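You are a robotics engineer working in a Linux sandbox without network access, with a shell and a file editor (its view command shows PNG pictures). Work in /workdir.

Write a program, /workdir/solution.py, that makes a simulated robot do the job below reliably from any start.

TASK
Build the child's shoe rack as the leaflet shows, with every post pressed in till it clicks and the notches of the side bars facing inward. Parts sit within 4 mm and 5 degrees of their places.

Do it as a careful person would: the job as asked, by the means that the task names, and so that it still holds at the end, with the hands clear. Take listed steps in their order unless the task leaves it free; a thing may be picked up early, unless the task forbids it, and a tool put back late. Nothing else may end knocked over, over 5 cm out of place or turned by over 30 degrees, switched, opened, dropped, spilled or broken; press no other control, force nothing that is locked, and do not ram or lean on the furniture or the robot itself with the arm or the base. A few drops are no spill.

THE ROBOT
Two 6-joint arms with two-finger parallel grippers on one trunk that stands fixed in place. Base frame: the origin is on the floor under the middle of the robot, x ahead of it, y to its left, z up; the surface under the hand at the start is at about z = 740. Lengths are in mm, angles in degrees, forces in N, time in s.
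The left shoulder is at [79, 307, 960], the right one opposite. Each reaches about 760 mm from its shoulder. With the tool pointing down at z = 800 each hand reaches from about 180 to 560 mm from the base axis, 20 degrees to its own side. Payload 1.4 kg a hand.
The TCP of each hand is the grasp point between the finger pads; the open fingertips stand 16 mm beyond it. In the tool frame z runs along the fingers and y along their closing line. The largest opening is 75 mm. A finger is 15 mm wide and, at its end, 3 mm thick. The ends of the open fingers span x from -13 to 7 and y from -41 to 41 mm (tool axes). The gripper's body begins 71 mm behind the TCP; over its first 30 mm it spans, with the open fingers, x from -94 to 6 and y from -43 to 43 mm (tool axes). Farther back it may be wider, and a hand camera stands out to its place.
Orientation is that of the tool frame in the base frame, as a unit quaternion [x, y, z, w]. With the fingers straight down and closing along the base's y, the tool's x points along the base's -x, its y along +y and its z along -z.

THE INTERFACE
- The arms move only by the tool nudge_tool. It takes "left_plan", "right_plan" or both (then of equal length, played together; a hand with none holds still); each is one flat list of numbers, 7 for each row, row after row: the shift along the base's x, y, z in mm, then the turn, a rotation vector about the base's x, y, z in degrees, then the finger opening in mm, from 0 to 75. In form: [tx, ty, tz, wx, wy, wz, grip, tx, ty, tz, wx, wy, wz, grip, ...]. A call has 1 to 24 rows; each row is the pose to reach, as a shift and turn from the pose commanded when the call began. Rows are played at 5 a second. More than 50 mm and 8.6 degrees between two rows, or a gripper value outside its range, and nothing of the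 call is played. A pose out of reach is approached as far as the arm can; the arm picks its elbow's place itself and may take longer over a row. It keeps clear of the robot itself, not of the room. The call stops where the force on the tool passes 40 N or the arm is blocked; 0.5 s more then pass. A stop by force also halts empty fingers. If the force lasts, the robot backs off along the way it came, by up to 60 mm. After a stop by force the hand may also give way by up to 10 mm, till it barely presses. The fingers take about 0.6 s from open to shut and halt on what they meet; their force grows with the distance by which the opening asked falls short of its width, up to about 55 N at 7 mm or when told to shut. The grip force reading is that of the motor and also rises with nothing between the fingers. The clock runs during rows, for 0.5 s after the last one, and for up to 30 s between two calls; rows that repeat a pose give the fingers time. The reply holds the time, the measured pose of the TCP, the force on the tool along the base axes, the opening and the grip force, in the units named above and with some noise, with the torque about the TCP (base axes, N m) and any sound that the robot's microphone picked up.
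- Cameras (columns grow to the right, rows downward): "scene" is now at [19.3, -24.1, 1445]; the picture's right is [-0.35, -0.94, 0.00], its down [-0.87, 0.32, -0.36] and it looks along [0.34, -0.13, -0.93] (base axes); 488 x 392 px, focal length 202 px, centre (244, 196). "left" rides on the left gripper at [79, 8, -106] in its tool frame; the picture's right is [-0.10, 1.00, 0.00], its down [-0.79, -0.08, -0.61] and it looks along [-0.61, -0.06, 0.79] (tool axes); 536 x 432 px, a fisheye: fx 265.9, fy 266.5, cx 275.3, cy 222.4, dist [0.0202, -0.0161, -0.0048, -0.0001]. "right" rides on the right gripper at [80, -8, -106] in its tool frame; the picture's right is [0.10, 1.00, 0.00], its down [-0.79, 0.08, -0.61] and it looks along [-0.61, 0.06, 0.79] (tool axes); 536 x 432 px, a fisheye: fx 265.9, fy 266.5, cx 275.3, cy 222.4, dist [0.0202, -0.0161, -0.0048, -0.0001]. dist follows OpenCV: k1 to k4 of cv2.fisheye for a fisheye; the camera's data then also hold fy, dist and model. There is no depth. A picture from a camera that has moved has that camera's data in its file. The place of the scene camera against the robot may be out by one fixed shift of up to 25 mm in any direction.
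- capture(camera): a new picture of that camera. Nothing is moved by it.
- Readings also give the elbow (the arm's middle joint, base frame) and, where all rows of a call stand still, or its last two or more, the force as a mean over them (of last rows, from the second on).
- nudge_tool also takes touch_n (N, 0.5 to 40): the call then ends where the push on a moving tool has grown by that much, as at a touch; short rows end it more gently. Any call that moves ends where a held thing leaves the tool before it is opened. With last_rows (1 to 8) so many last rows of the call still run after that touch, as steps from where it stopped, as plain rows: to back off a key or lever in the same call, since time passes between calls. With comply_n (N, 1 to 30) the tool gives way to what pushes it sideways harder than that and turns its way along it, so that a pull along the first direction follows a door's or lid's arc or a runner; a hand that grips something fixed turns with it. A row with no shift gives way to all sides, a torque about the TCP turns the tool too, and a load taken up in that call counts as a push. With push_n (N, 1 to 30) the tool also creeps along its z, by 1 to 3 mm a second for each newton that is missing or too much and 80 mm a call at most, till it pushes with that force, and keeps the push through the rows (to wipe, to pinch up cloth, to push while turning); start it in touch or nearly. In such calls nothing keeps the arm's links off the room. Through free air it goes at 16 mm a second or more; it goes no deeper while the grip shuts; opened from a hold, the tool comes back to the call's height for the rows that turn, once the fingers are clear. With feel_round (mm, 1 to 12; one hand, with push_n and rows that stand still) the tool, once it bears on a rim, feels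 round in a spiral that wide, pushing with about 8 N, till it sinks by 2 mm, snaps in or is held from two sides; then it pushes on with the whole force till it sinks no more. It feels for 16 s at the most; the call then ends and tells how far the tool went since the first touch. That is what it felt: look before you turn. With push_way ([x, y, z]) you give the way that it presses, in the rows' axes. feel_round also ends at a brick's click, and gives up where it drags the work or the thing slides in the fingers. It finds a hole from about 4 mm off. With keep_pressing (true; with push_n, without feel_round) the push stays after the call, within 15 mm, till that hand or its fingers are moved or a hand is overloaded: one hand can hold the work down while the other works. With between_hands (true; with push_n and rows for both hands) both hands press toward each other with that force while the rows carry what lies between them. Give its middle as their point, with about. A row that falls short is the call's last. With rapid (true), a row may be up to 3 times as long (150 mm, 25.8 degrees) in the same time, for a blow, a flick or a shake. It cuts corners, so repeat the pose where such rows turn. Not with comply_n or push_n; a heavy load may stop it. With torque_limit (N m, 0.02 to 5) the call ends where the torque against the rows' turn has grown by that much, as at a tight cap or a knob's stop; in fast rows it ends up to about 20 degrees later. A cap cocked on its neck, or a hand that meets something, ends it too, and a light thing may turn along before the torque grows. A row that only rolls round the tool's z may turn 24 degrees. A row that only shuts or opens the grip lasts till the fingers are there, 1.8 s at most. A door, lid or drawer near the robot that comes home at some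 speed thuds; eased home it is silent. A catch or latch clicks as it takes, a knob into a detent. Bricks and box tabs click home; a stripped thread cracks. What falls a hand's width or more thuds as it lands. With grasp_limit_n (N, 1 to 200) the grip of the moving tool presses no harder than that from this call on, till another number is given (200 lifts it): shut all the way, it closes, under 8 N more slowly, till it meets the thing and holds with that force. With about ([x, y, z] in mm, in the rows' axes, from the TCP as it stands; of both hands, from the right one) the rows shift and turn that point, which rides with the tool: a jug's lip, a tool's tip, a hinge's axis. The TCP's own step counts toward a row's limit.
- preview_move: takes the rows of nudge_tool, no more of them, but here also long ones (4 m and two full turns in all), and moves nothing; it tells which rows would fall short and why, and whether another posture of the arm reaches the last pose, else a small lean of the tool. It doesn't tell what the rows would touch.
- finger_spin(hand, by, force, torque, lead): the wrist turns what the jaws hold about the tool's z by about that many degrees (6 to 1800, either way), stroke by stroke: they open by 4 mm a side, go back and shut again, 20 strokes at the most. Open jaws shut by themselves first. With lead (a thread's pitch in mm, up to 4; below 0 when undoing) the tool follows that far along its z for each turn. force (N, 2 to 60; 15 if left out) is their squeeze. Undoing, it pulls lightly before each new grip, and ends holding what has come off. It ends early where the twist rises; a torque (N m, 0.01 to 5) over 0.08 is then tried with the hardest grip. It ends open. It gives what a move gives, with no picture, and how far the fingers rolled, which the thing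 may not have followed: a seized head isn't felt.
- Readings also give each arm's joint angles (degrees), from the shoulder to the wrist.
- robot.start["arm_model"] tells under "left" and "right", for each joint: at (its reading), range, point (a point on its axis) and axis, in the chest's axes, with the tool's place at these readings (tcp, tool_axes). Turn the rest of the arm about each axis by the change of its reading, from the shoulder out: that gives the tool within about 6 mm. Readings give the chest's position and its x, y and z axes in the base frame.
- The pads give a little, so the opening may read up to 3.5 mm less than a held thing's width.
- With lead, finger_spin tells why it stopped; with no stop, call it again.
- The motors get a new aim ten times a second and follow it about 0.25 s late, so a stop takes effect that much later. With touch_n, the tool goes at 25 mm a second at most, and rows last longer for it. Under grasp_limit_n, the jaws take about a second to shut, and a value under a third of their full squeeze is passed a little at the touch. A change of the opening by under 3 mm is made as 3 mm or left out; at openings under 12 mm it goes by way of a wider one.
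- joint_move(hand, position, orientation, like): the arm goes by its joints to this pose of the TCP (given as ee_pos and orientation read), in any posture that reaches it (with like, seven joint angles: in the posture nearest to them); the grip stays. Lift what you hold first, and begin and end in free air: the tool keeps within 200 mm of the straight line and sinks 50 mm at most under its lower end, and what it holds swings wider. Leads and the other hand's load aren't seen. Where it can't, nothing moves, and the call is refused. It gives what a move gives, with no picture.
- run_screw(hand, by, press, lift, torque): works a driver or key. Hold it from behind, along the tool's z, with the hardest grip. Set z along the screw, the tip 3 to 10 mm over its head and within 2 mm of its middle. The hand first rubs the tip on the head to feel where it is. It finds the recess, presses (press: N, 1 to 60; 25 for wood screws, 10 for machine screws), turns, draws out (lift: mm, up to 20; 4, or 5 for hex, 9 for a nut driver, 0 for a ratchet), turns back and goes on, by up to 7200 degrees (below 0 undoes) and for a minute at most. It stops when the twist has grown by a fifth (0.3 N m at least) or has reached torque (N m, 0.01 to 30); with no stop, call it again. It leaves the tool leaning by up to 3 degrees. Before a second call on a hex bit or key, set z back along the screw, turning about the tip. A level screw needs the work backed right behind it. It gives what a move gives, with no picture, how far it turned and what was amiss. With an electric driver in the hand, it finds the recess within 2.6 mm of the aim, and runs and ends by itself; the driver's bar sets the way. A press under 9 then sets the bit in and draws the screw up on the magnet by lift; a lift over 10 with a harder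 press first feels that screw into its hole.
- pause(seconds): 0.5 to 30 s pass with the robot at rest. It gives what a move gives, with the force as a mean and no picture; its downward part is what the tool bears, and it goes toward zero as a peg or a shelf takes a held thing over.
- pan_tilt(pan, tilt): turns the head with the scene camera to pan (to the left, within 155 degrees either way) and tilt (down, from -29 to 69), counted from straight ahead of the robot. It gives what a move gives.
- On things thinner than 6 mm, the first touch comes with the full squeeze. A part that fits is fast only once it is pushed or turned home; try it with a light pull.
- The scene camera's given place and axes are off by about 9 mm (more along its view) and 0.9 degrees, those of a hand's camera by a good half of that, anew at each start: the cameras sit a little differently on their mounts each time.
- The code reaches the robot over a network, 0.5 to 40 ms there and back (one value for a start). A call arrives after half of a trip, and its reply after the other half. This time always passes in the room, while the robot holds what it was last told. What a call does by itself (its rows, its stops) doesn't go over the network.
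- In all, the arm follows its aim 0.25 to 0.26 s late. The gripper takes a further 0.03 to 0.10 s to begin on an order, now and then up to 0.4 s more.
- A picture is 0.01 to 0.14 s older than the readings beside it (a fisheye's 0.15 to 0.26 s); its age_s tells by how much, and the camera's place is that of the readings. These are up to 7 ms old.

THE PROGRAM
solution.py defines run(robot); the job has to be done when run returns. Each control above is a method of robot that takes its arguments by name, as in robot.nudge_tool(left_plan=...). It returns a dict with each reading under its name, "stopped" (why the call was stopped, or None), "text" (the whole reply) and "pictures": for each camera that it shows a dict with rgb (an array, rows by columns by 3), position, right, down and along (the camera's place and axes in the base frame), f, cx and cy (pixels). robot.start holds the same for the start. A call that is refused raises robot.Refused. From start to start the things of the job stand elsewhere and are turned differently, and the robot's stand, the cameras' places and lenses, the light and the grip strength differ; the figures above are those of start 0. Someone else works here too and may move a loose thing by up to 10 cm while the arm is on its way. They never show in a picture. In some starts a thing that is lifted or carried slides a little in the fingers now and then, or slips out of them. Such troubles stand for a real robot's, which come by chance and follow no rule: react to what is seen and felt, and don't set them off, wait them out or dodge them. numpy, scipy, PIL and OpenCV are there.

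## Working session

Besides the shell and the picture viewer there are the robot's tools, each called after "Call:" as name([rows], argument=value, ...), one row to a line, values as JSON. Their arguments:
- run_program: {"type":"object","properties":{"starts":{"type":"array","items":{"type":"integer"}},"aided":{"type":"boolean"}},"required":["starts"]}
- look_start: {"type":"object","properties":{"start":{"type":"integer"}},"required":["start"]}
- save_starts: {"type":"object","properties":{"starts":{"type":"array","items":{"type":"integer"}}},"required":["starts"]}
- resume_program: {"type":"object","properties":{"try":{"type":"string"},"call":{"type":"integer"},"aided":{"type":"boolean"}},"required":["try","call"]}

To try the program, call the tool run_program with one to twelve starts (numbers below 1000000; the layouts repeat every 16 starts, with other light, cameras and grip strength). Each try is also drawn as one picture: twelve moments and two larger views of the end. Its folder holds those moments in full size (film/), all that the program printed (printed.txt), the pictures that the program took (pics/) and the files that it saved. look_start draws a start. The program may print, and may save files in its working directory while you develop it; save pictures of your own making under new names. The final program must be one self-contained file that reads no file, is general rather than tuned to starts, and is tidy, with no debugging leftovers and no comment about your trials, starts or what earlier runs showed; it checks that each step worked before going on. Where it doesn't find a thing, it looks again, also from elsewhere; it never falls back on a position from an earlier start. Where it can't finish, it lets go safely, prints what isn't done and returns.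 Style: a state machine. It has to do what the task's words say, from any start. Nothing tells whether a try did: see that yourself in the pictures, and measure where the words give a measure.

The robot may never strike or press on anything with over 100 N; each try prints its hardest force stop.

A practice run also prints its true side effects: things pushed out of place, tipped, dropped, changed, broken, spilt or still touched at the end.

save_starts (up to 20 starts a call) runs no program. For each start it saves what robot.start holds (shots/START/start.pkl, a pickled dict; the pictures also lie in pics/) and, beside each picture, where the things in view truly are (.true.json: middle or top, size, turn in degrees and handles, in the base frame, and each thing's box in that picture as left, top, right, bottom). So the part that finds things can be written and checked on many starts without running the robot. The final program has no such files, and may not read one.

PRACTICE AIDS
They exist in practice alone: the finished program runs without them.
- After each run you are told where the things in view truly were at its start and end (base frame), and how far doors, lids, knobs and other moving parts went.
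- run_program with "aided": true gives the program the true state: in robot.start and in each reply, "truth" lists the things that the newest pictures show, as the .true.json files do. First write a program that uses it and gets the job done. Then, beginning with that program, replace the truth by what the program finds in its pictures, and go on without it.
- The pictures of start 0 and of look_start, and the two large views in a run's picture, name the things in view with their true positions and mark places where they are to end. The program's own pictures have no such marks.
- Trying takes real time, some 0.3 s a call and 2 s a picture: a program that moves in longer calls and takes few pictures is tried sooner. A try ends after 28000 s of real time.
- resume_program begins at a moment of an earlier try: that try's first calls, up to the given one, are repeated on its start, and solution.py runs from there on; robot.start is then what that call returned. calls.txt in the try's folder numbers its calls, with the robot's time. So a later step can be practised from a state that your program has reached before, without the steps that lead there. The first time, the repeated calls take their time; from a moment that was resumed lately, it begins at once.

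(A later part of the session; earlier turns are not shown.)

```bash
cd /workdir; grep -n -B26 -A12 "passed its limit" runs/037_start5/trace.txt | head -64 | cut -c1-210; grep -B6 -A3 "was blocked" runs/037_start3/trace.txt | cut -c1-200 | head -14
```

```text
401-       hovered [  0.4   0.8 -25.7   0.5   0.8 -26.6]
402-      #384 t=558 right 7 rows [363.1 -56.  893.3] F [0.1 0.1 1.3] w 10.9 
403-   EXP (22, 0) entry believed [ 6.2  0.  11.4] true [21.4  0.9 11.3] shelf [ 5.1 -8.5  0.1]
404-      #385 t=560 right 5 rows [360.3 -65.6 893.4] F [4.  4.4 0. ] w 10.9 
405-   EXP (22, 0) back  believed [-3.9  0.6  9.8] true [11.6  2.1  9.3] shelf [ 5.1 -8.5  0.1]
406-      #386 t=562 right 5 rows [359.8 -62.  883.5] F [-3.8 -4.6  1.3] w 10.9 
407-   EXP (22, 0) level believed [-0.9  0.1  2.4] true [14.1  0.7  0.3] shelf [ 5.1 -8.5  0.1]
408-      #387 t=563 right 5 rows [362.3 -66.6 881.2] F [ 3.9  5.8 -0.3] w 10.9 
409-   EXP (22, 0) stop1 believed [-3.6 -1.9 -2.4] true [12.5 -0.8 -3.7] shelf [ 5.1 -8.5  0.1]
410-      #388 t=564 right 5 rows [366.8 -43.8 884.7] F [-4.6 -6.2  0. ] w 10.9 
411-   EXP (22, 0) stop2 believed [18.3 -2.1  3.3] true [33.7 -1.7  1.3] shelf [ 5.1 -8.5  0.1]
412-      #389 t=566 right 5 rows [365.9 -49.2 885.3] F [3.2 4.4 0.2] w 10.9 
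413-   EXP (22, 0) mid   believed [13.5 -0.7  2.2] true [29.   0.   1.3] shelf [ 5.1 -8.5  0.1]
414-     press 6
415-      #390 t=568 right 6 rows [364.4 -44.7 873. ] F [-1.1 -1.7  3.4] w 10.9 
416-   EXP (22, 0) press believed [17.4  1.5 -8. ] true [31.9  0.8 -9.7] shelf [ 5.1 -8.5  0.1]
417-      #391 t=569 right 4 rows [365.1 -46.3 875.1] F [ 1.7  0.8 -1.1] w 10.9 
418-   EXP (22, 0) relax believed [16.1  0.4 -7.9] true [31.9  0.8 -9.7] shelf [ 5.1 -8.5  0.1]
419-    look #392 right 0.1s known 21 sh0:97/207 po4:80/50 | shelf [-9.6 -2.5 -0. ]; rail [-12.9 -16.6   1.9]
420-       misfit [ -3.8 -15.8  11.5  -4.5 -15.4   4.2] unsure 4.57
421-   EXP (22, 0) look  believed [16.2  0.5 -7.8] true [30.6  1.5 -9.7] shelf [ 5.2 -8.5  0.1]
422-      #395 t=572 right 8 rows [365.9 -48.3 955.6] F [-0.2  0.4 -2.5] w 10.9 
423-#395 set_down: lower far rail ('right', 1.3, array([ 306.6, -349.6,  763.1]), array([-0.,  0., -1.]))
424-      #397 t=578 right 24 rows [ 315.3 -347.6  858.8] F [0.4 0.  3.4] w 10.9 
425-      #398 t=580 right 7 rows [ 309.9 -349.9  819.9] F [0.3 0.5 4.2] w 10.9 
426-    look #399 right 0.3s known 21 sh0:97/210 ra2:84/82 mi12:100/19 po7:87/58 ra15:90/65 ra16:93/70 ra17:100/69 ra18:66/50 ra20:59/45 | shelf [-10.1  -2.6  -0.1]; rail [-7.6 -1.5 -2.4]
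427:      #402 t=584 right 9 rows [ 310.  -349.5  807.6] F [1.5 1.  7. ] w 10.9 stops so far: 1, the hardest at 40 N | stopped in row 9 (right hand): the force on the tool passed its limit at 40 N (the readings
428:  TROUBLE stopped in row 9 (right hand): the force on the tool passed its limit at 40 N (the readings are from after the stop); the commanded pose is now the measured one
429-#402 recover: lower far rail 
430-      #403 t=586 right 5 rows [ 307.3 -350.3  852.8] F [-0.1  0.7 -3. ] w 10.9 stops so far: 1, the hardest at 40 N
431-#403 choose: lower far rail 
432-#403 carry: lower far rail 
433-#403 lay: lower far rail ('right', 0.8, array([344.4, -94.9, 878.5]), array([ 0.2, -0.1, -1. ]))
434-      #405 t=591 right 23 rows [354.2 -76.2 938. ] F [-0.8  1.1  2.2] w 10.9 stops so far: 1, the hardest at 40 N
435-    look #406 right 0.2s known 21 sh0:99/287 po4:71/58 | shelf [-10.   -2.7  -0.1]; rail [-5.4  3.4 -4.9]
436-       misfit [ -1.6  -6.9 -44.8  -0.6  -6.8 -60.1] unsure 7.64
437-      #408 t=594 right 8 rows [357.6 -71.3 927.6] F [-0.1  0.1  4.4] w 10.9 stops so far: 1, the hardest at 40 N
438-      #409 t=596 right 8 rows [351.9 -76.3 920.7] F [-0.5  0.6  2.2] w 10.9 stops so far: 1, the hardest at 40 N
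439-      #410 t=598 right 8 rows [353.3 -77.9 922. ] F [-0.9  0.9  2.7] w 10.9 stops so far: 1, the hardest at 40 N
440-      #411 t=601 right 8 rows [356.4 -78.5 922. ] F [-0.5  0.8  2.4] w 10.9 stops so far: 1, the hardest at 40 N
      #150 t=219 left 5 rows [ 355.5 -209.2  854.3] F [ 1.2 -0.6  2.8] w 14.8 
       height 9.5
      #151 t=220 left 3 rows [ 355.7 -209.6  846.3] F [-0.1  0.4  2.5] w 14.8 
       height 1.6
#151 secure: lower near right post 
     press 16
      #152 t=222 left 6 rows [ 356.1 -208.7  845.4] F [0.3 1.9 3.3] w 14.8 heard: snap | stops so far: 1 | stopped in row 6 (left hand): the arm was blocked; the commanded pose is now the measured one
      #153 t=224 left 4 rows [ 356.2 -208.8  845.8] F [-2.5  4.2 -0.5] w 14.8 stops so far: 1
      #154 t=225 left 2 rows [ 356.7 -208.7  846. ] F [-0.1 -0.5 -0.3] w 35.9 stops so far: 1
      #155 t=227 left 6 rows [ 353.8 -203.9  892.6] F [ 1.   0.4 -1.6] w 35.9 stops so far: 1
```

```bash
cd /workdir; python -c "
import cv2,numpy as np
a=[cv2.imread(f'runs/037_start5/over/{n}.jpg') for n in (392,399,406)]
cv2.imwrite('v/a.png',np.hstack([cv2.resize(x,None,fx=.8,fy=.8,interpolation=cv2.INTER_AREA) for x in a]))"; sed -n '440,462p' runs/037_start5/trace.txt | cut -c1-150 | grep -v EXP; sed -n '400,404p' runs/037_start5/calls.txt
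```

```text
      #411 t=601 right 8 rows [356.4 -78.5 922. ] F [-0.5  0.8  2.4] w 10.9 stops so far: 1, the hardest at 40 N
       hovered [  0.8   1.1 -26.   -2.8   2.2 -25. ]
      #412 t=603 right 7 rows [361.5 -75.6 899.9] F [-0.8  0.7  4.1] w 10.9 stops so far: 1, the hardest at 40 N
      #413 t=604 right 5 rows [356.4 -84.  898.7] F [3.  4.6 0.9] w 10.9 stops so far: 1, the hardest at 40 N
      #414 t=606 right 5 rows [358.  -82.2 895.7] F [-3.2 -3.9  5.6] w 10.9 stops so far: 1, the hardest at 40 N
      #415 t=607 right 5 rows [ 349.7 -103.3  883.9] F [1.5 3.7 1.1] w 10.9 stops so far: 1, the hardest at 40 N
      #416 t=609 right 5 rows [352.2 -89.9 880.8] F [-3.1 -4.2  0.7] w 10.9 stops so far: 1, the hardest at 40 N
      #417 t=610 right 5 rows [350.1 -98.7 885.1] F [2.8 4.6 0.1] w 10.9 stops so far: 1, the hardest at 40 N
     press 6
      #418 t=612 right 6 rows [ 345.9 -100.5  872.5] F [ 0.8 -0.6  3.5] w 10.9 stops so far: 1, the hardest at 40 N
      #419 t=613 right 4 rows [ 346.9 -101.6  874.8] F [ 0.2  0.6 -1.5] w 10.9 stops so far: 1, the hardest at 40 N
    look #420 right 0.1s known 21 sh0:100/226 | shelf [-10.   -2.8  -0.1]; rail [-6.6  3.4 -4.5]
       misfit [ 5.9 19.2  5.5  8.3 18.8 16.9] unsure 7.54
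      #423 t=617 right 8 rows [ 346.9 -104.8  951.6] F [-0.7 -0.3 -3.2] w 10.9 stops so far: 1, the hardest at 40 N
400 580.9 s capture
401 581.3 s preview_move
402 584.0 s nudge_tool
403 585.6 s nudge_tool
404 585.8 s preview_move
```

View /workdir/v/a.png

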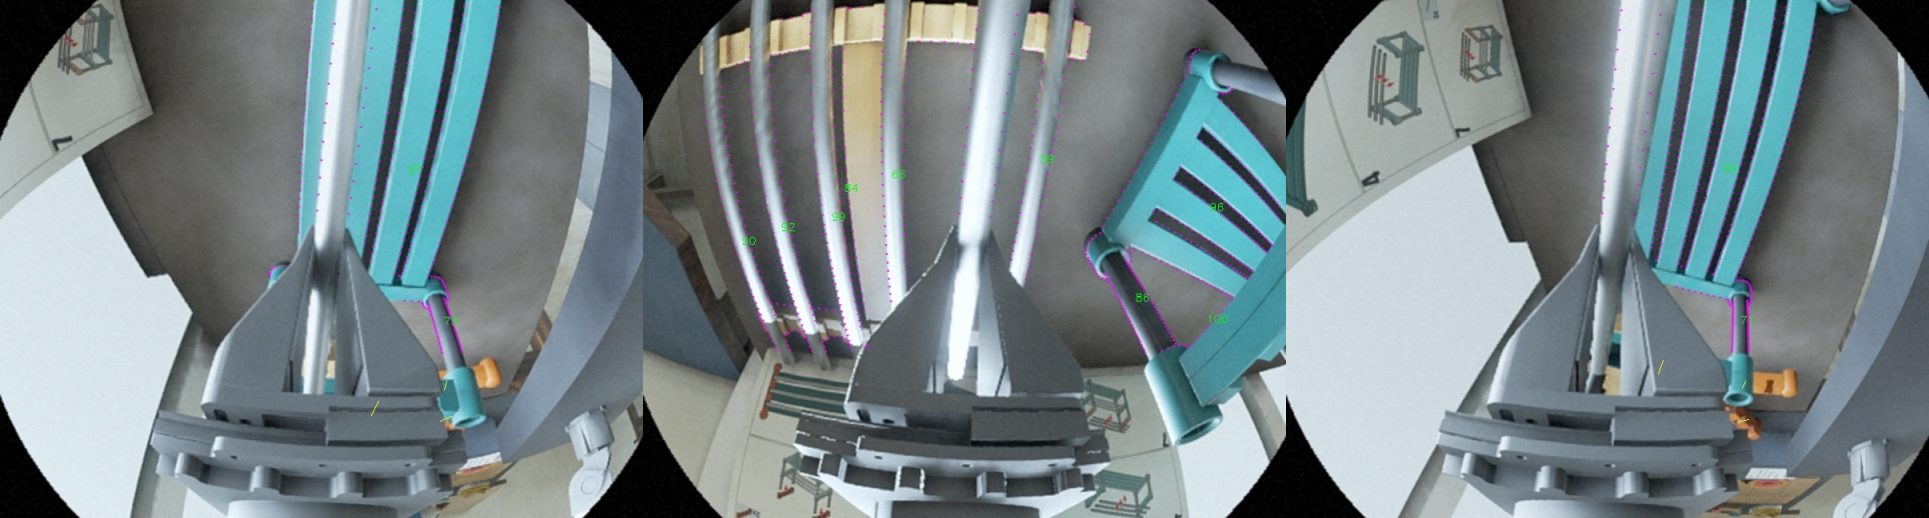

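```bash
cd /workdir; cat > dev/x.py <<'EOF'
from ed import sub
sub('src/h_job.py',
'RAIL: (4,)}','RAIL: (5, 10)}',
('    def lay(self):','    def secure(self):'),
'''    def lay(self):
        """A rail goes in with one end first and slides to the back of that notch; then it is levelled, tried and centred.

        One that misses a notch has slid in the fingers: it is laid back and taken anew, or else tried a little aside.
        """
        seat, arm = self.seat, self.arms[self.move.hand]
        attempt, has_way_back = seat.tries % 5, self.way_back and self.way_back.hand == arm.hand
        place = shifted(seat.pose, [0 if has_way_back else (0, 9, -9, 0, 0)[attempt], (0, 0, 0, 3, -3)[attempt], 0])
        entry, height = place @ RAIL_ENTRY, seat.depth + 11
        self.come_over(entry)
        self.check_goal()
        self.hover(entry, height, 2.0)
        seat.tries += 1
        arm.glide(self.goal(entry, -0.5 * UP), -UP, height, 4.5)
        if self.height(entry) < 7 + seat.tries:
            arm.shove(self.goal(entry, [-12, 0, 0]))
            arm.shove(self.goal(place, [-4, 0, -2]))
            touch = (inv(self.belief.shelf.pose) @ self.belief.where(self.move.part) - place)[0, 3]
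            if self.height() < 12 and self.is_borne():
                arm.shove(self.goal(place, [touch + 2.8, 0, 2]))
                return "secure"
        arm.withdraw(UP, HOVER + 20)
        if not has_way_back or attempt > 2:
            raise Trouble("the rail doesn't go in")
        self.move = self.way_back
        return "set_down"

''',
'''    def push_home(self, hand):
''','''    def is_borne(self):
        """Presses on the held rail. It sinks if an end has missed its bar, and stays high if an end rides on one."""
        arm, leeway = self.arms[self.move.hand], min(0.4 * self.seat.tries, 2.5)
        q, point = arm.q, self.belief.tool(arm.hand)[:3, 3]
        for force in FORCES[RAIL]:
            arm.press(q, point, force)
            height = self.height()
            if height < -4.2 - leeway:
                break
        arm.relax(q)
        return -4.2 - leeway <= height < 2.8 + leeway

    def push_home(self, hand):
''',
'''        belief.put(part, move.place, noise, belief.shelf)
        part.base = None
''','''        belief.put(part, move.place, noise + spread([0, 0, 10 * (part.kind is RAIL)], 0), belief.shelf)
        part.base = None
''')
EOF
(cd dev && python x.py); awk 'length>130' src/*.py; grep -n "def spread" -A4 src/a_geometry.py; grep -n "def press" dev/fake.py; sed -i 's/def press(q,p,f,a=a): rb.pressing=True; Arm.press(a,q,p,f); a.clicks+=1/def press(q,p,f,a=a): rb.pressing=True; Arm.press(a,q,p,f); a.clicks+=job.seat.kind is POST/' dev/fake.py; grep -n "part.base\|\.base " src/g_plan.py src/e_room.py | head; ./mk.sh; (timeout 170 python dev/fake.py 0 5 | cut -c1-900 & timeout 170 python dev/fake.py 1 13 | cut -c1-900; wait)
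```

```text
111:def spread(shift, degrees):
112-    """Covariance of a twist from its standard deviations along and about the three axes."""
113-    return np.diag(np.r_[np.broadcast_to(shift, 3), np.broadcast_to(degrees, 3) * DEG] ** 2)
114-
115-
60:        def press(q,p,f,a=a): rb.pressing=True; Arm.press(a,q,p,f); a.clicks+=1
src/g_plan.py:252:        if part.base and part.base.kind in STORES or self.easiest(part, "pick").cost < self.DEAR:
src/g_plan.py:258:        strays = np.array([not post.base and SHELF.solid.distance(
The rack is built.
L5 65s calls 328 pics 101 rows 2924 worst (1, 'pick', 'upper near rail', 'right') Mpl7 sl Mpl13 sl Ppl0 fl0 Ppr1 fr0 Ppl0 fl0 Ppl7 hl fr0 Mpl1 fl0 Mpr2 fr0 Rpr1 lr Rpr1 lr Rpr2 lr v11 v11 v11 v11 v11 v11 Tpl9 sl Tpl11 sl Ppl1 fl0 Ppr5 fr0 Ppl1 fl0 Ppl5 fl1 Tpl1 fl0 Tpr3 fr0 Rpr5 lr Rpr5 lr Rpr6 lr v11 v11 v11 v11 v11 v11
MB 511
right top bar, set_down: the left arm finds no free way
right top bar, set_down: the left arm finds no free way
The rack is built.
L13 118s calls 342 pics 105 rows 3019 worst (-2, 'pick', 'upper middle rail', 'right') Ppl1 fl1 Ppl7 hl fr1 Ppl0 fl0 Ppl3 fl2 Mpr4 fr0 Mpl7 sl Mpl1 fl0 Rpr3 lr Rpr3 lr Rpr2 lr v11 v11 v11 v11 v11 v11 Tpl7 sl Ppl2 fl1 Ppl7 hl fr1 Ppl1 fl0 Ppl7 fl4 Tpl2 fl1 Tpl7 sl sl sl Tpl9 sl Tpr3 fr1 Rpr5 lr Rpr8 lr Rpr7 lr v11 v11 v11 v11 v11 v11
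MB 507
```

```bash
cd /workdir; cat > dev/slide.py <<'EOF'
# practice only: spoils the belief about a held rail, to exercise the recovery
SPOIL = {'lower far rail': 13, 'lower middle rail': -13, 'lower near rail': 22}
_lay, _loose, _check, _choose = Job.lay, Job.loose, Job.check_rails, Job.choose
def lay(s):
    part, b = s.move.part, s.belief
    if s.seat.name in SPOIL:
        e = SPOIL.pop(s.seat.name); R = s.move.tool[:3, :3]
        part.pose = shifted(part.pose, -e * R.T @ b.shelf.pose[:3, 0]); log('SPOIL', e)
    return _lay(s)
def loose(s, *kinds):
    r = _loose(s, *kinds)
    return [t for t in r if not t.base] or r if kinds == (RAIL,) else r
PH = [1]
def choose(s):
    b = s.belief
    if PH and s.room.low is not None and all(x.done for x in s.steps[2]):
        PH.pop(); t = _loose(s, RAIL)[-1]; b.put(t, at(700, -650, 746) @ turn('y', 90), spread(2, 1)); log('PHANTOM', b.things.index(t))
        s.seat = s.steps[5][0]; s.seat.troubles = 1; return 'reconsider'
    if not PH and not any(t.pose is None and t.searches < 2 for t in b.things):
        log('RAILS', [(t.base is not None, t.pose is not None) for t in b.of(RAIL)]); raise KeyboardInterrupt
    return _choose(s)
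Job.lay, Job.loose, Job.choose = lay, loose, choose
_run = run
def run(robot):
    try: _run(robot)
    except KeyboardInterrupt: print('experiment over')
EOF
./mk.sh "" dev/slide.py; python -c "import solution"; rm -f trace.txt
```

```text
(no output)
```

Call:
run_program(starts=[301,306,304,7], aided=true)

```text
start 301: the program ran to its end; ended at 686 s after 453 calls; force stops 0; side effects: none; picture: runs/038_start301/film.png
truly, at the start (base frame, mm): bottom shelf middle [487.0, -35.0, 753.0], turned -91.0 degrees; middle side bar middle [409.0, 396.0, 760.0], turned -98.0 degrees; middle side bar middle [417.0, 204.0, 760.0], turned 98.0 degrees; rack rail middle [471.0, -276.0, 758.0], turned -1.0 degrees; rack rail middle [470.0, -316.0, 758.0], turned -1.0 degrees; rack rail middle [469.0, -356.0, 758.0], turned -1.0 degrees; top side bar middle [387.0, 326.0, 759.0], turned -88.0 degrees; top side bar middle [347.0, -8.0, 759.0], turned -16.0 degrees; rack rail middle [468.0, -396.0, 758.0], turned -1.0 degrees; rack rail middle [467.0, -436.0, 758.0], turned -1.0 degrees; rack rail middle [466.0, -476.0, 758.0], turned -1.0 degrees; rack post middle [556.0, 348.0, 807.0], turned -76.0 degrees; rack post middle [568.0, 300.0, 807.0], turned -76.0 degrees; rack post middle [580.0, 251.0, 807.0], turned -76.0 degrees; rack post middle [592.0, 202.0, 807.0], turned -76.0 degrees; rack post middle [605.0, 360.0, 807.0], turned -76.0 degrees
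truly, at the end (base frame, mm): bottom shelf middle [487.0, -35.0, 753.0], turned -91.0 degrees; middle side bar middle [490.0, 120.0, 868.0], turned -91.0 degrees; middle side bar middle [484.0, -190.0, 868.0], turned 89.0 degrees; rack rail middle [471.0, -273.0, 758.0], turned -2.0 degrees; rack rail middle [527.0, -34.0, 874.0], turned 89.0 degrees; rack rail middle [469.0, -354.0, 758.0], turned -2.0 degrees; top side bar middle [387.0, 326.0, 759.0], turned -88.0 degrees; top side bar middle [347.0, -8.0, 759.0], turned -16.0 degrees; rack rail middle [468.0, -394.0, 758.0], turned -2.0 degrees; rack rail middle [487.0, -37.0, 874.0], turned 89.0 degrees; rack rail middle [447.0, -35.0, 874.0], turned 89.0 degrees; rack post middle [562.0, 118.0, 807.0], turned -137.0 degrees; rack post middle [556.0, -191.0, 807.0], turned 137.0 degrees; rack post middle [418.0, 121.0, 807.0], turned -76.0 degrees; rack post middle [412.0, -189.0, 807.0], turned -106.0 degrees; rack post middle [605.0, 360.0, 807.0], turned -76.0 degrees
lower far left post, fit: the post and its seat are not seen well enough
lower near right post: stopped in row 6 (left hand): the arm was blocked; the commanded pose is now the measured one
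upper far rail, reconsider: no hand can bring a rail there
experiment over

start 306: the program ran to its end; ended at 740 s after 483 calls; force stops 1, the hardest at 40 N; side effects: none; picture: runs/038_start306/film.png
truly, at the start (base frame, mm): bottom shelf middle [369.0, 33.0, 753.0], turned -86.0 degrees; middle side bar middle [289.0, 489.0, 760.0], turned 66.0 degrees; middle side bar middle [244.0, 280.0, 760.0], turned 72.0 degrees; rack rail middle [324.0, -202.0, 758.0], turned -2.0 degrees; rack rail middle [323.0, -242.0, 758.0], turned -2.0 degrees; rack rail middle [322.0, -282.0, 758.0], turned -2.0 degrees; top side bar middle [242.0, 395.0, 759.0], turned -85.0 degrees; top side bar middle [214.0, 43.0, 759.0], turned -1.0 degrees; rack rail middle [321.0, -322.0, 758.0], turned -2.0 degrees; rack rail middle [319.0, -362.0, 758.0], turned -2.0 degrees; rack rail middle [318.0, -402.0, 758.0], turned -2.0 degrees; rack post middle [440.0, 428.0, 807.0], turned -98.0 degrees; rack post middle [434.0, 379.0, 807.0], turned -98.0 degrees; rack post middle [427.0, 329.0, 807.0], turned -98.0 degrees; rack post middle [420.0, 279.0, 807.0], turned -98.0 degrees; rack post middle [490.0, 421.0, 807.0], turned -98.0 degrees
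truly, at the end (base frame, mm): bottom shelf middle [369.0, 33.0, 753.0], turned -86.0 degrees; middle side bar middle [359.0, 188.0, 868.0], turned -86.0 degrees; middle side bar middle [379.0, -122.0, 868.0], turned 94.0 degrees; rack rail middle [324.0, -200.0, 758.0], turned -1.0 degrees; rack rail middle [369.0, 32.0, 874.0], turned 94.0 degrees; rack rail middle [322.0, -280.0, 758.0], turned -1.0 degrees; top side bar middle [242.0, 395.0, 759.0], turned -85.0 degrees; top side bar middle [300.0, 335.0, 759.0], turned 77.0 degrees; rack rail middle [320.0, -320.0, 758.0], turned -1.0 degrees; rack rail middle [409.0, 34.0, 874.0], turned 94.0 degrees; rack rail middle [329.0, 29.0, 874.0], turned 94.0 degrees; rack post middle [307.0, -127.0, 807.0], turned 124.0 degrees; rack post middle [287.0, 183.0, 807.0], turned -101.0 degrees; rack post middle [451.0, -117.0, 807.0], turned -176.0 degrees; rack post middle [430.0, 192.0, 807.0], turned -101.0 degrees; rack post middle [490.0, 421.0, 807.0], turned -98.0 degrees
lower middle rail, set_down: stopped in row 8 (right hand): the force on the tool passed its limit at 40 N (the readings are from after the stop); the commanded pose is now the measured one
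upper far rail, reconsider: no hand can bring a rail there
experiment over

start 304: the program ran to its end; ended at 696 s after 461 calls; force stops 0; side effects: none; picture: runs/038_start304/film.png
truly, at the start (base frame, mm): bottom shelf middle [357.0, -115.0, 753.0], turned -89.0 degrees; middle side bar middle [251.0, 298.0, 760.0], turned -92.0 degrees; middle side bar middle [241.0, 139.0, 760.0], turned 96.0 degrees; rack rail middle [325.0, -359.0, 758.0], turned 0.0 degrees; rack rail middle [325.0, -399.0, 758.0], turned 0.0 degrees; rack rail middle [325.0, -439.0, 758.0], turned 0.0 degrees; top side bar middle [241.0, 203.0, 759.0], turned -85.0 degrees; top side bar middle [287.0, 86.0, 759.0], turned 88.0 degrees; rack rail middle [325.0, -479.0, 758.0], turned 0.0 degrees; rack rail middle [325.0, -519.0, 758.0], turned 0.0 degrees; rack rail middle [325.0, -559.0, 758.0], turned 0.0 degrees; rack post middle [415.0, 274.0, 807.0], turned -87.0 degrees; rack post middle [417.0, 224.0, 807.0], turned -87.0 degrees; rack post middle [420.0, 174.0, 807.0], turned -87.0 degrees; rack post middle [422.0, 124.0, 807.0], turned -87.0 degrees; rack post middle [465.0, 276.0, 807.0], turned -87.0 degrees
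truly, at the end (base frame, mm): bottom shelf middle [357.0, -116.0, 753.0], turned -89.0 degrees; middle side bar middle [354.0, 40.0, 868.0], turned -89.0 degrees; middle side bar middle [359.0, -271.0, 868.0], turned 91.0 degrees; rack rail middle [397.0, -115.0, 874.0], turned 91.0 degrees; rack rail middle [357.0, -115.0, 874.0], turned 91.0 degrees; rack rail middle [325.0, -438.0, 758.0], turned 0.0 degrees; top side bar middle [241.0, 203.0, 759.0], turned -85.0 degrees; top side bar middle [287.0, 86.0, 759.0], turned 88.0 degrees; rack rail middle [325.0, -478.0, 758.0], turned 0.0 degrees; rack rail middle [316.0, -115.0, 874.0], turned 91.0 degrees; rack rail middle [325.0, -558.0, 758.0], turned 0.0 degrees; rack post middle [426.0, 41.0, 807.0], turned -148.0 degrees; rack post middle [282.0, 38.0, 807.0], turned -164.0 degrees; rack post middle [420.0, 174.0, 807.0], turned -87.0 degrees; rack post middle [432.0, -269.0, 807.0], turned -134.0 degrees; rack post middle [465.0, 276.0, 807.0], turned -87.0 degrees
upper far rail, reconsider: no hand can bring a rail there
experiment over

start 7: the program ran to its end; ended at 728 s after 476 calls; force stops 0; side effects: none; picture: runs/038_start7/film.png
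truly, at the start (base frame, mm): bottom shelf middle [424.0, -10.0, 753.0], turned -86.0 degrees; middle side bar middle [275.0, 436.0, 760.0], turned -180.0 degrees; middle side bar middle [320.0, 252.0, 760.0], turned 90.0 degrees; rack rail middle [272.0, -37.0, 746.0], turned -89.0 degrees; rack rail middle [375.0, -299.0, 758.0], turned 0.0 degrees; rack rail middle [375.0, -339.0, 758.0], turned 0.0 degrees; top side bar middle [301.0, 304.0, 759.0], turned -86.0 degrees; top side bar middle [332.0, 209.0, 759.0], turned 91.0 degrees; rack rail middle [375.0, -379.0, 758.0], turned 0.0 degrees; rack rail middle [375.0, -419.0, 758.0], turned 0.0 degrees; rack rail middle [375.0, -459.0, 758.0], turned 0.0 degrees; rack post middle [483.0, 396.0, 807.0], turned -95.0 degrees; rack post middle [478.0, 346.0, 807.0], turned -95.0 degrees; rack post middle [473.0, 297.0, 807.0], turned -95.0 degrees; rack post middle [468.0, 247.0, 807.0], turned -95.0 degrees; rack post middle [532.0, 391.0, 807.0], turned -95.0 degrees
truly, at the end (base frame, mm): bottom shelf middle [424.0, -10.0, 753.0], turned -86.0 degrees; middle side bar middle [434.0, -165.0, 868.0], turned 94.0 degrees; middle side bar middle [414.0, 145.0, 868.0], turned -86.0 degrees; rack rail middle [463.0, -9.0, 874.0], turned -86.0 degrees; rack rail middle [384.0, -11.0, 874.0], turned 94.0 degrees; rack rail middle [375.0, -340.0, 758.0], turned 0.0 degrees; top side bar middle [301.0, 304.0, 759.0], turned -86.0 degrees; top side bar middle [332.0, 209.0, 759.0], turned 91.0 degrees; rack rail middle [375.0, -380.0, 758.0], turned 0.0 degrees; rack rail middle [424.0, -11.0, 874.0], turned 93.0 degrees; rack rail middle [375.0, -461.0, 758.0], turned 0.0 degrees; rack post middle [362.0,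 -169.0, 807.0], turned -147.0 degrees; rack post middle [342.0, 140.0, 807.0], turned -132.0 degrees; rack post middle [506.0, -160.0, 807.0], turned 78.0 degrees; rack post middle [486.0, 149.0, 807.0], turned -86.0 degrees; rack post middle [532.0, 391.0, 807.0], turned -95.0 degrees
lower near right post, fit: the post and its seat are not seen well enough
upper far rail, reconsider: no hand can bring a rail there
experiment over
```

```bash
cd /workdir; for s in 301 306 304 7; do echo == $s; sed -n '/lay: lower far/,$p' runs/038_start$s/trace.txt | grep "SPOIL\|height\|lay:\|set_down:\|secure\|TROUBLE\|RAILS\|PHANTOM\|search" | sed 's/(.*//; s/lower //; s/ rail//; s/  */ /g; s/height/h/' | tr '\n' ' ' | cut -c1-1100; echo; done; grep -B12 -A6 "passed its limit" runs/038_start306/trace.txt | head -24 | cut -c1-200
```

```text
== 301
#256 lay: far   h -1.4  h 7.3  h 5.3  h 3.5 #272 set_down: far  #298 lay: far   h 1.0  h 3.5  h 2.5  h 0.5 #310 secure: far  SPOIL -13 #319 lay: middle   h 1.9  h 6.8  h -5.1 #332 set_down: middle  #361 lay: middle   h -3.7  h -0.5  h -1.9  h -3.6 #373 secure: middle  SPOIL 22 #382 lay: near   h 0.6  h 6.5  h -5.1 #394 set_down: near  #420 lay: near   h -0.3  h -0.8  h -1.6  h -3.0 #435 secure: near  PHANTOM 20  TROUBLE no hand can bring a there RAILS [ 

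== 306
#255 lay: far   h -2.8  h 6.0  h -1.7  h -18.0 #272 set_down: far  #295 lay: far   h 1.8  h -0.8  h -2.2  h -3.8 #308 secure: far  SPOIL -13 #318 lay: middle   h 5.2  h 2.1  h -9.4 #331 set_down: middle   TROUBLE stopped in row 8  #339 lay: middle   h -0.5  h -4.0  h -20.8 #353 set_down: middle  #377 lay: middle   h -0.6  h 1.2  h -1.2  h -3.0 #389 secure: middle  SPOIL 22 #399 lay: near   h -0.1  h 4.2  h -3.4  h -18.1 #413 set_down: near  #440 lay: near   h -0.5  h 0.3  h -0.6  h -2.0 #453 secure: near  PHANTOM 20  TROUBLE no hand can bring a there RAILS [ 

== 304
#252 lay: far   h -0.0  h 6.6  h 6.2  h 5.3 #268 set_down: far  #291 lay: far   h 1.2  h 0.3  h -0.3  h -1.2 #304 secure: far  SPOIL -13 #314 lay: middle   h 3.1  h 1.2  h -6.6 #327 set_down: middle  #359 lay: middle   h 0.1  h 0.9  h -0.2  h -0.7 #371 secure: middle  SPOIL 22 #381 lay: near   h -0.7  h 0.5  h -6.2 #393 set_down: near  #416 lay: near   h 0.1  h 0.5  h -0.5  h -0.9 #429 secure: near  PHANTOM 18  TROUBLE no hand can bring a there RAILS [ 

== 7
#281 lay: far   h -0.5  h 5.0  h -6.4 #295 set_down: far  #320 lay: far   h 1.8  h -0.1  h -1.6  h -2.4 #332 secure: far  SPOIL -13 #342 lay: middle   h 3.9  h 5.4  h -5.9 #355 set_down: middle  #381 lay: middle   h 0.1  h 1.4  h 1.1  h 0.0 #394 secure: middle  SPOIL 22 #404 lay: near   h 0.7  h 4.5  h -8.6 #417 set_down: near  #439 lay: near   h 0.8  h 1.5  h 0.9  h 0.5 #452 secure: near  PHANTOM 18  TROUBLE no hand can bring a there RAILS [ 

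      #326 t=498 right 5 rows [362.4  23.8 901.3] F [3.  6.2 1.2] w 10.9 
      #327 t=500 right 5 rows [361.7  23.2 886.8] F [-2.2 -6.6  1.2] w 10.9 
       height 2.1
     press 5
      #328 t=502 right 6 rows [358.3  20.3 874.4] F [-0.1 -0.5  1.9] w 10.9 
       height -9.4
      #329 t=503 right 4 rows [360.3  19.6 877.3] F [ 2.2  1.7 -0.1] w 10.9 
      #331 t=505 right 8 rows [359.4  17.4 951.1] F [ 0.1 -0.1 -3.4] w 10.9 
#331 set_down: lower middle rail ('right', 1.4, array([ 297.9, -246.6,  763.9]), array([-0., -0., -1.]))
      #333 t=511 right 24 rows [ 305.2 -235.2  818. ] F [-0.4 -0.6  4.4] w 10.9 
      #334 t=512 right 2 rows [ 305.7 -235.1  817.8] F [-0.2  0.1  3.6] w 10.9 
    look #335 right 0.2s known 21 sh0:78/121 ra2:93/103 po6:71/58 ra15:77/68 ra17:89/69 ra18:51/49 ra20:57/45 | shelf [-12.9  -8.7  -0.6]; rail [-7.1 -7.8 -0.3]
      #338 t=516 right 9 rows [ 304.6 -235.5  809.2] F [ 0.4 -0.3  6.4] w 10.9 stops so far: 1, the hardest at 40 N | stopped in row 8 (right hand): the force on the tool passed its limit at 40 N (the
  TROUBLE stopped in row 8 (right hand): the force on the tool passed its limit at 40 N (the readings are from after the stop); the commanded pose is now the measured one
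#338 recover: lower middle rail 
      #339 t=517 right 5 rows [ 302.3 -236.1  855.9] F [-0.6 -0.4 -3.1] w 10.9 stops so far: 1, the hardest at 40 N
#339 choose: lower middle rail 
#339 carry: lower middle rail 
#339 lay: lower middle rail ('right', 0.9, array([355.7,   6.3, 878.8]), array([ 0.3,  0. , -1. ]))
      #341 t=523 right 24 rows [357.6  36.5 940.1] F [3.5 5.5 0.3] w 10.9 stops so far: 1, the hardest at 40 N
```

```bash
cd /workdir; ls runs/038_start306/over | tr '\n' ' ' | cut -c300-700; python -c "
import cv2,numpy as np,glob
fs=sorted(glob.glob('runs/038_start306/over/*.jpg')); i=[k for k,f in enumerate(fs) if '335' in f][0]
print(fs[i-1:i+3]); a=[cv2.imread(f) for f in (fs[i-1],fs[i],fs[i+2])]
cv2.imwrite('v/a.png',np.hstack([cv2.resize(x,None,fx=.8,fy=.8,interpolation=cv2.INTER_AREA) for x in a]))"; sed -n '/#353 set_down/,/#36[0-2]/p' runs/038_start306/trace.txt | cut -c1-130 | head -8
```

```text
.jpg 227.jpg 231.jpg 236.jpg 238.jpg 240.jpg 246.jpg 250.jpg 262.jpg 276.jpg 283.jpg 287.jpg 291.jpg 299.jpg 313.jpg 322.jpg 335.jpg 343.jpg 357.jpg 365.jpg 369.jpg 373.jpg 380.jpg 395.jpg 403.jpg 417.jpg 424.jpg 428.jpg 432.jpg 436.jpg 444.jpg 460.jpg 464.jpg 470.jpg 474.jpg 478.jpg 482.jpg 
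['runs/038_start306/over/322.jpg', 'runs/038_start306/over/335.jpg', 'runs/038_start306/over/343.jpg', 'runs/038_start306/over/357.jpg']
#353 set_down: lower middle rail ('right', 1.4, array([ 297.9, -246.6,  763.9]), array([-0., -0., -1.]))
      #355 t=545 right 24 rows [ 318.2 -234.   817. ] F [0.  0.3 1. ] w 10.9 stops so far: 1, the hardest at 40 N
      #356 t=546 right 2 rows [ 320.  -234.1  816.6] F [0.4 0.1 1.7] w 10.9 stops so far: 1, the hardest at 40 N
    look #357 right 0.2s known 21 sh0:69/134 ra2:96/75 po6:74/57 ra15:73/72 ra17:82/73 ra18:53/52 ra20:57/46 | shelf [-13.   -9.1 
      #359 t=549 right 9 rows [ 311.2 -234.2  763.2] F [-1.1 -1.4  3.8] w 10.9 stops so far: 1, the hardest at 40 N
      #360 t=550 right 2 rows [ 308.4 -235.1  760.2] F [ 0.1 -0.4  2.6] w 29.9 stops so far: 1, the hardest at 40 N
```

View /workdir/v/a.png

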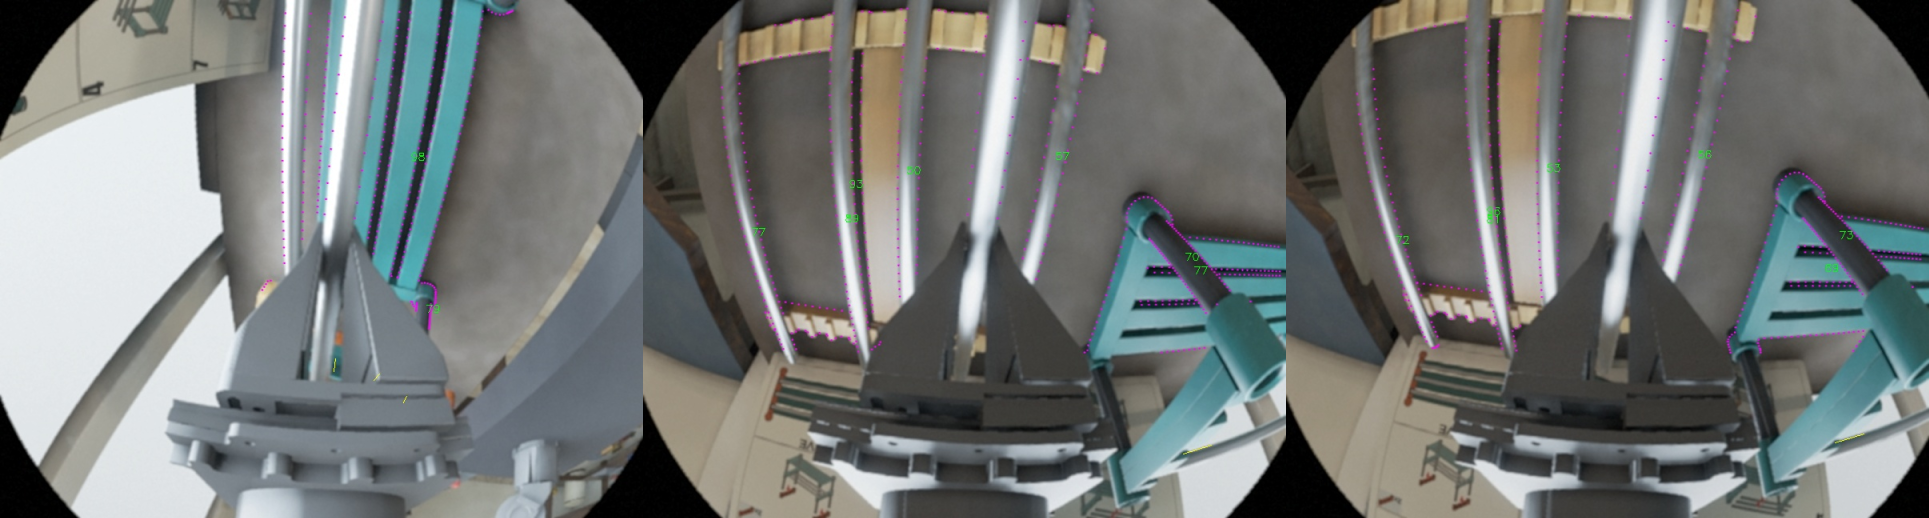

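```bash
cd /workdir; cat > dev/x.py <<'EOF'
from ed import sub
sub('src/h_job.py',
('''        for force in FORCES[RAIL]:
            arm.press(q, point, force)''','    def push_home'),
'''        for force in FORCES[RAIL]:
            arm.press(q, point, force)
            height = self.height()
            sinks = height < -1.5 - 0.55 * force - leeway
            if sinks:
                break
        arm.relax(q)
        return not sinks and height < 2 + leeway

''')
EOF
(cd dev && python x.py); awk 'length>130' src/*.py; python build.py solution.py; cp solution.py sol_039.py; python -m pyflakes solution.py 2>&1 | head; sed -n '/def is_borne/,/def push_home/p' solution.py; grep -n "open(\|pickle\|log(" solution.py | grep -v "np.log\|logm" | head; timeout 100 python dev/fake.py 0 0 | cut -c1-400
```

```text
python3.13: No module named pyflakes
    def is_borne(self):
        """Presses on the held rail. It sinks if an end has missed its bar, and stays high if an end rides on one."""
        arm, leeway = self.arms[self.move.hand], min(0.4 * self.seat.tries, 2.5)
        q, point = arm.q, self.belief.tool(arm.hand)[:3, 3]
        for force in FORCES[RAIL]:
            arm.press(q, point, force)
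            height = self.height()
            sinks = height < -1.5 - 0.55 * force - leeway
            if sinks:
                break
        arm.relax(q)
        return not sinks and height < 2 + leeway

    def push_home(self, hand):
The rack is built.
L0 48s calls 307 pics 95 rows 2697 worst (2, 'pick', 'right top bar', 'left') Ppl0 fl0 Ppr1 fr0 Ppl0 fl0 Ppr1 fr0 Mpr6 fr2 Mpl6 fl3 Rpr1 lr Rpr1 lr Rpr1 lr v11 v11 v11 v11 v11 v11 Tpl7 sl Ppl1 fl0 Ppr2 fr0 Ppl0 fl0 Ppr2 fr0 Tpl2 fl1 Tpl10 sl Tpr2 fr0 Rpr3 lr Rpr5 lr Rpr5 lr v11 v11 v11 v11 v11 v11
MB 496
```

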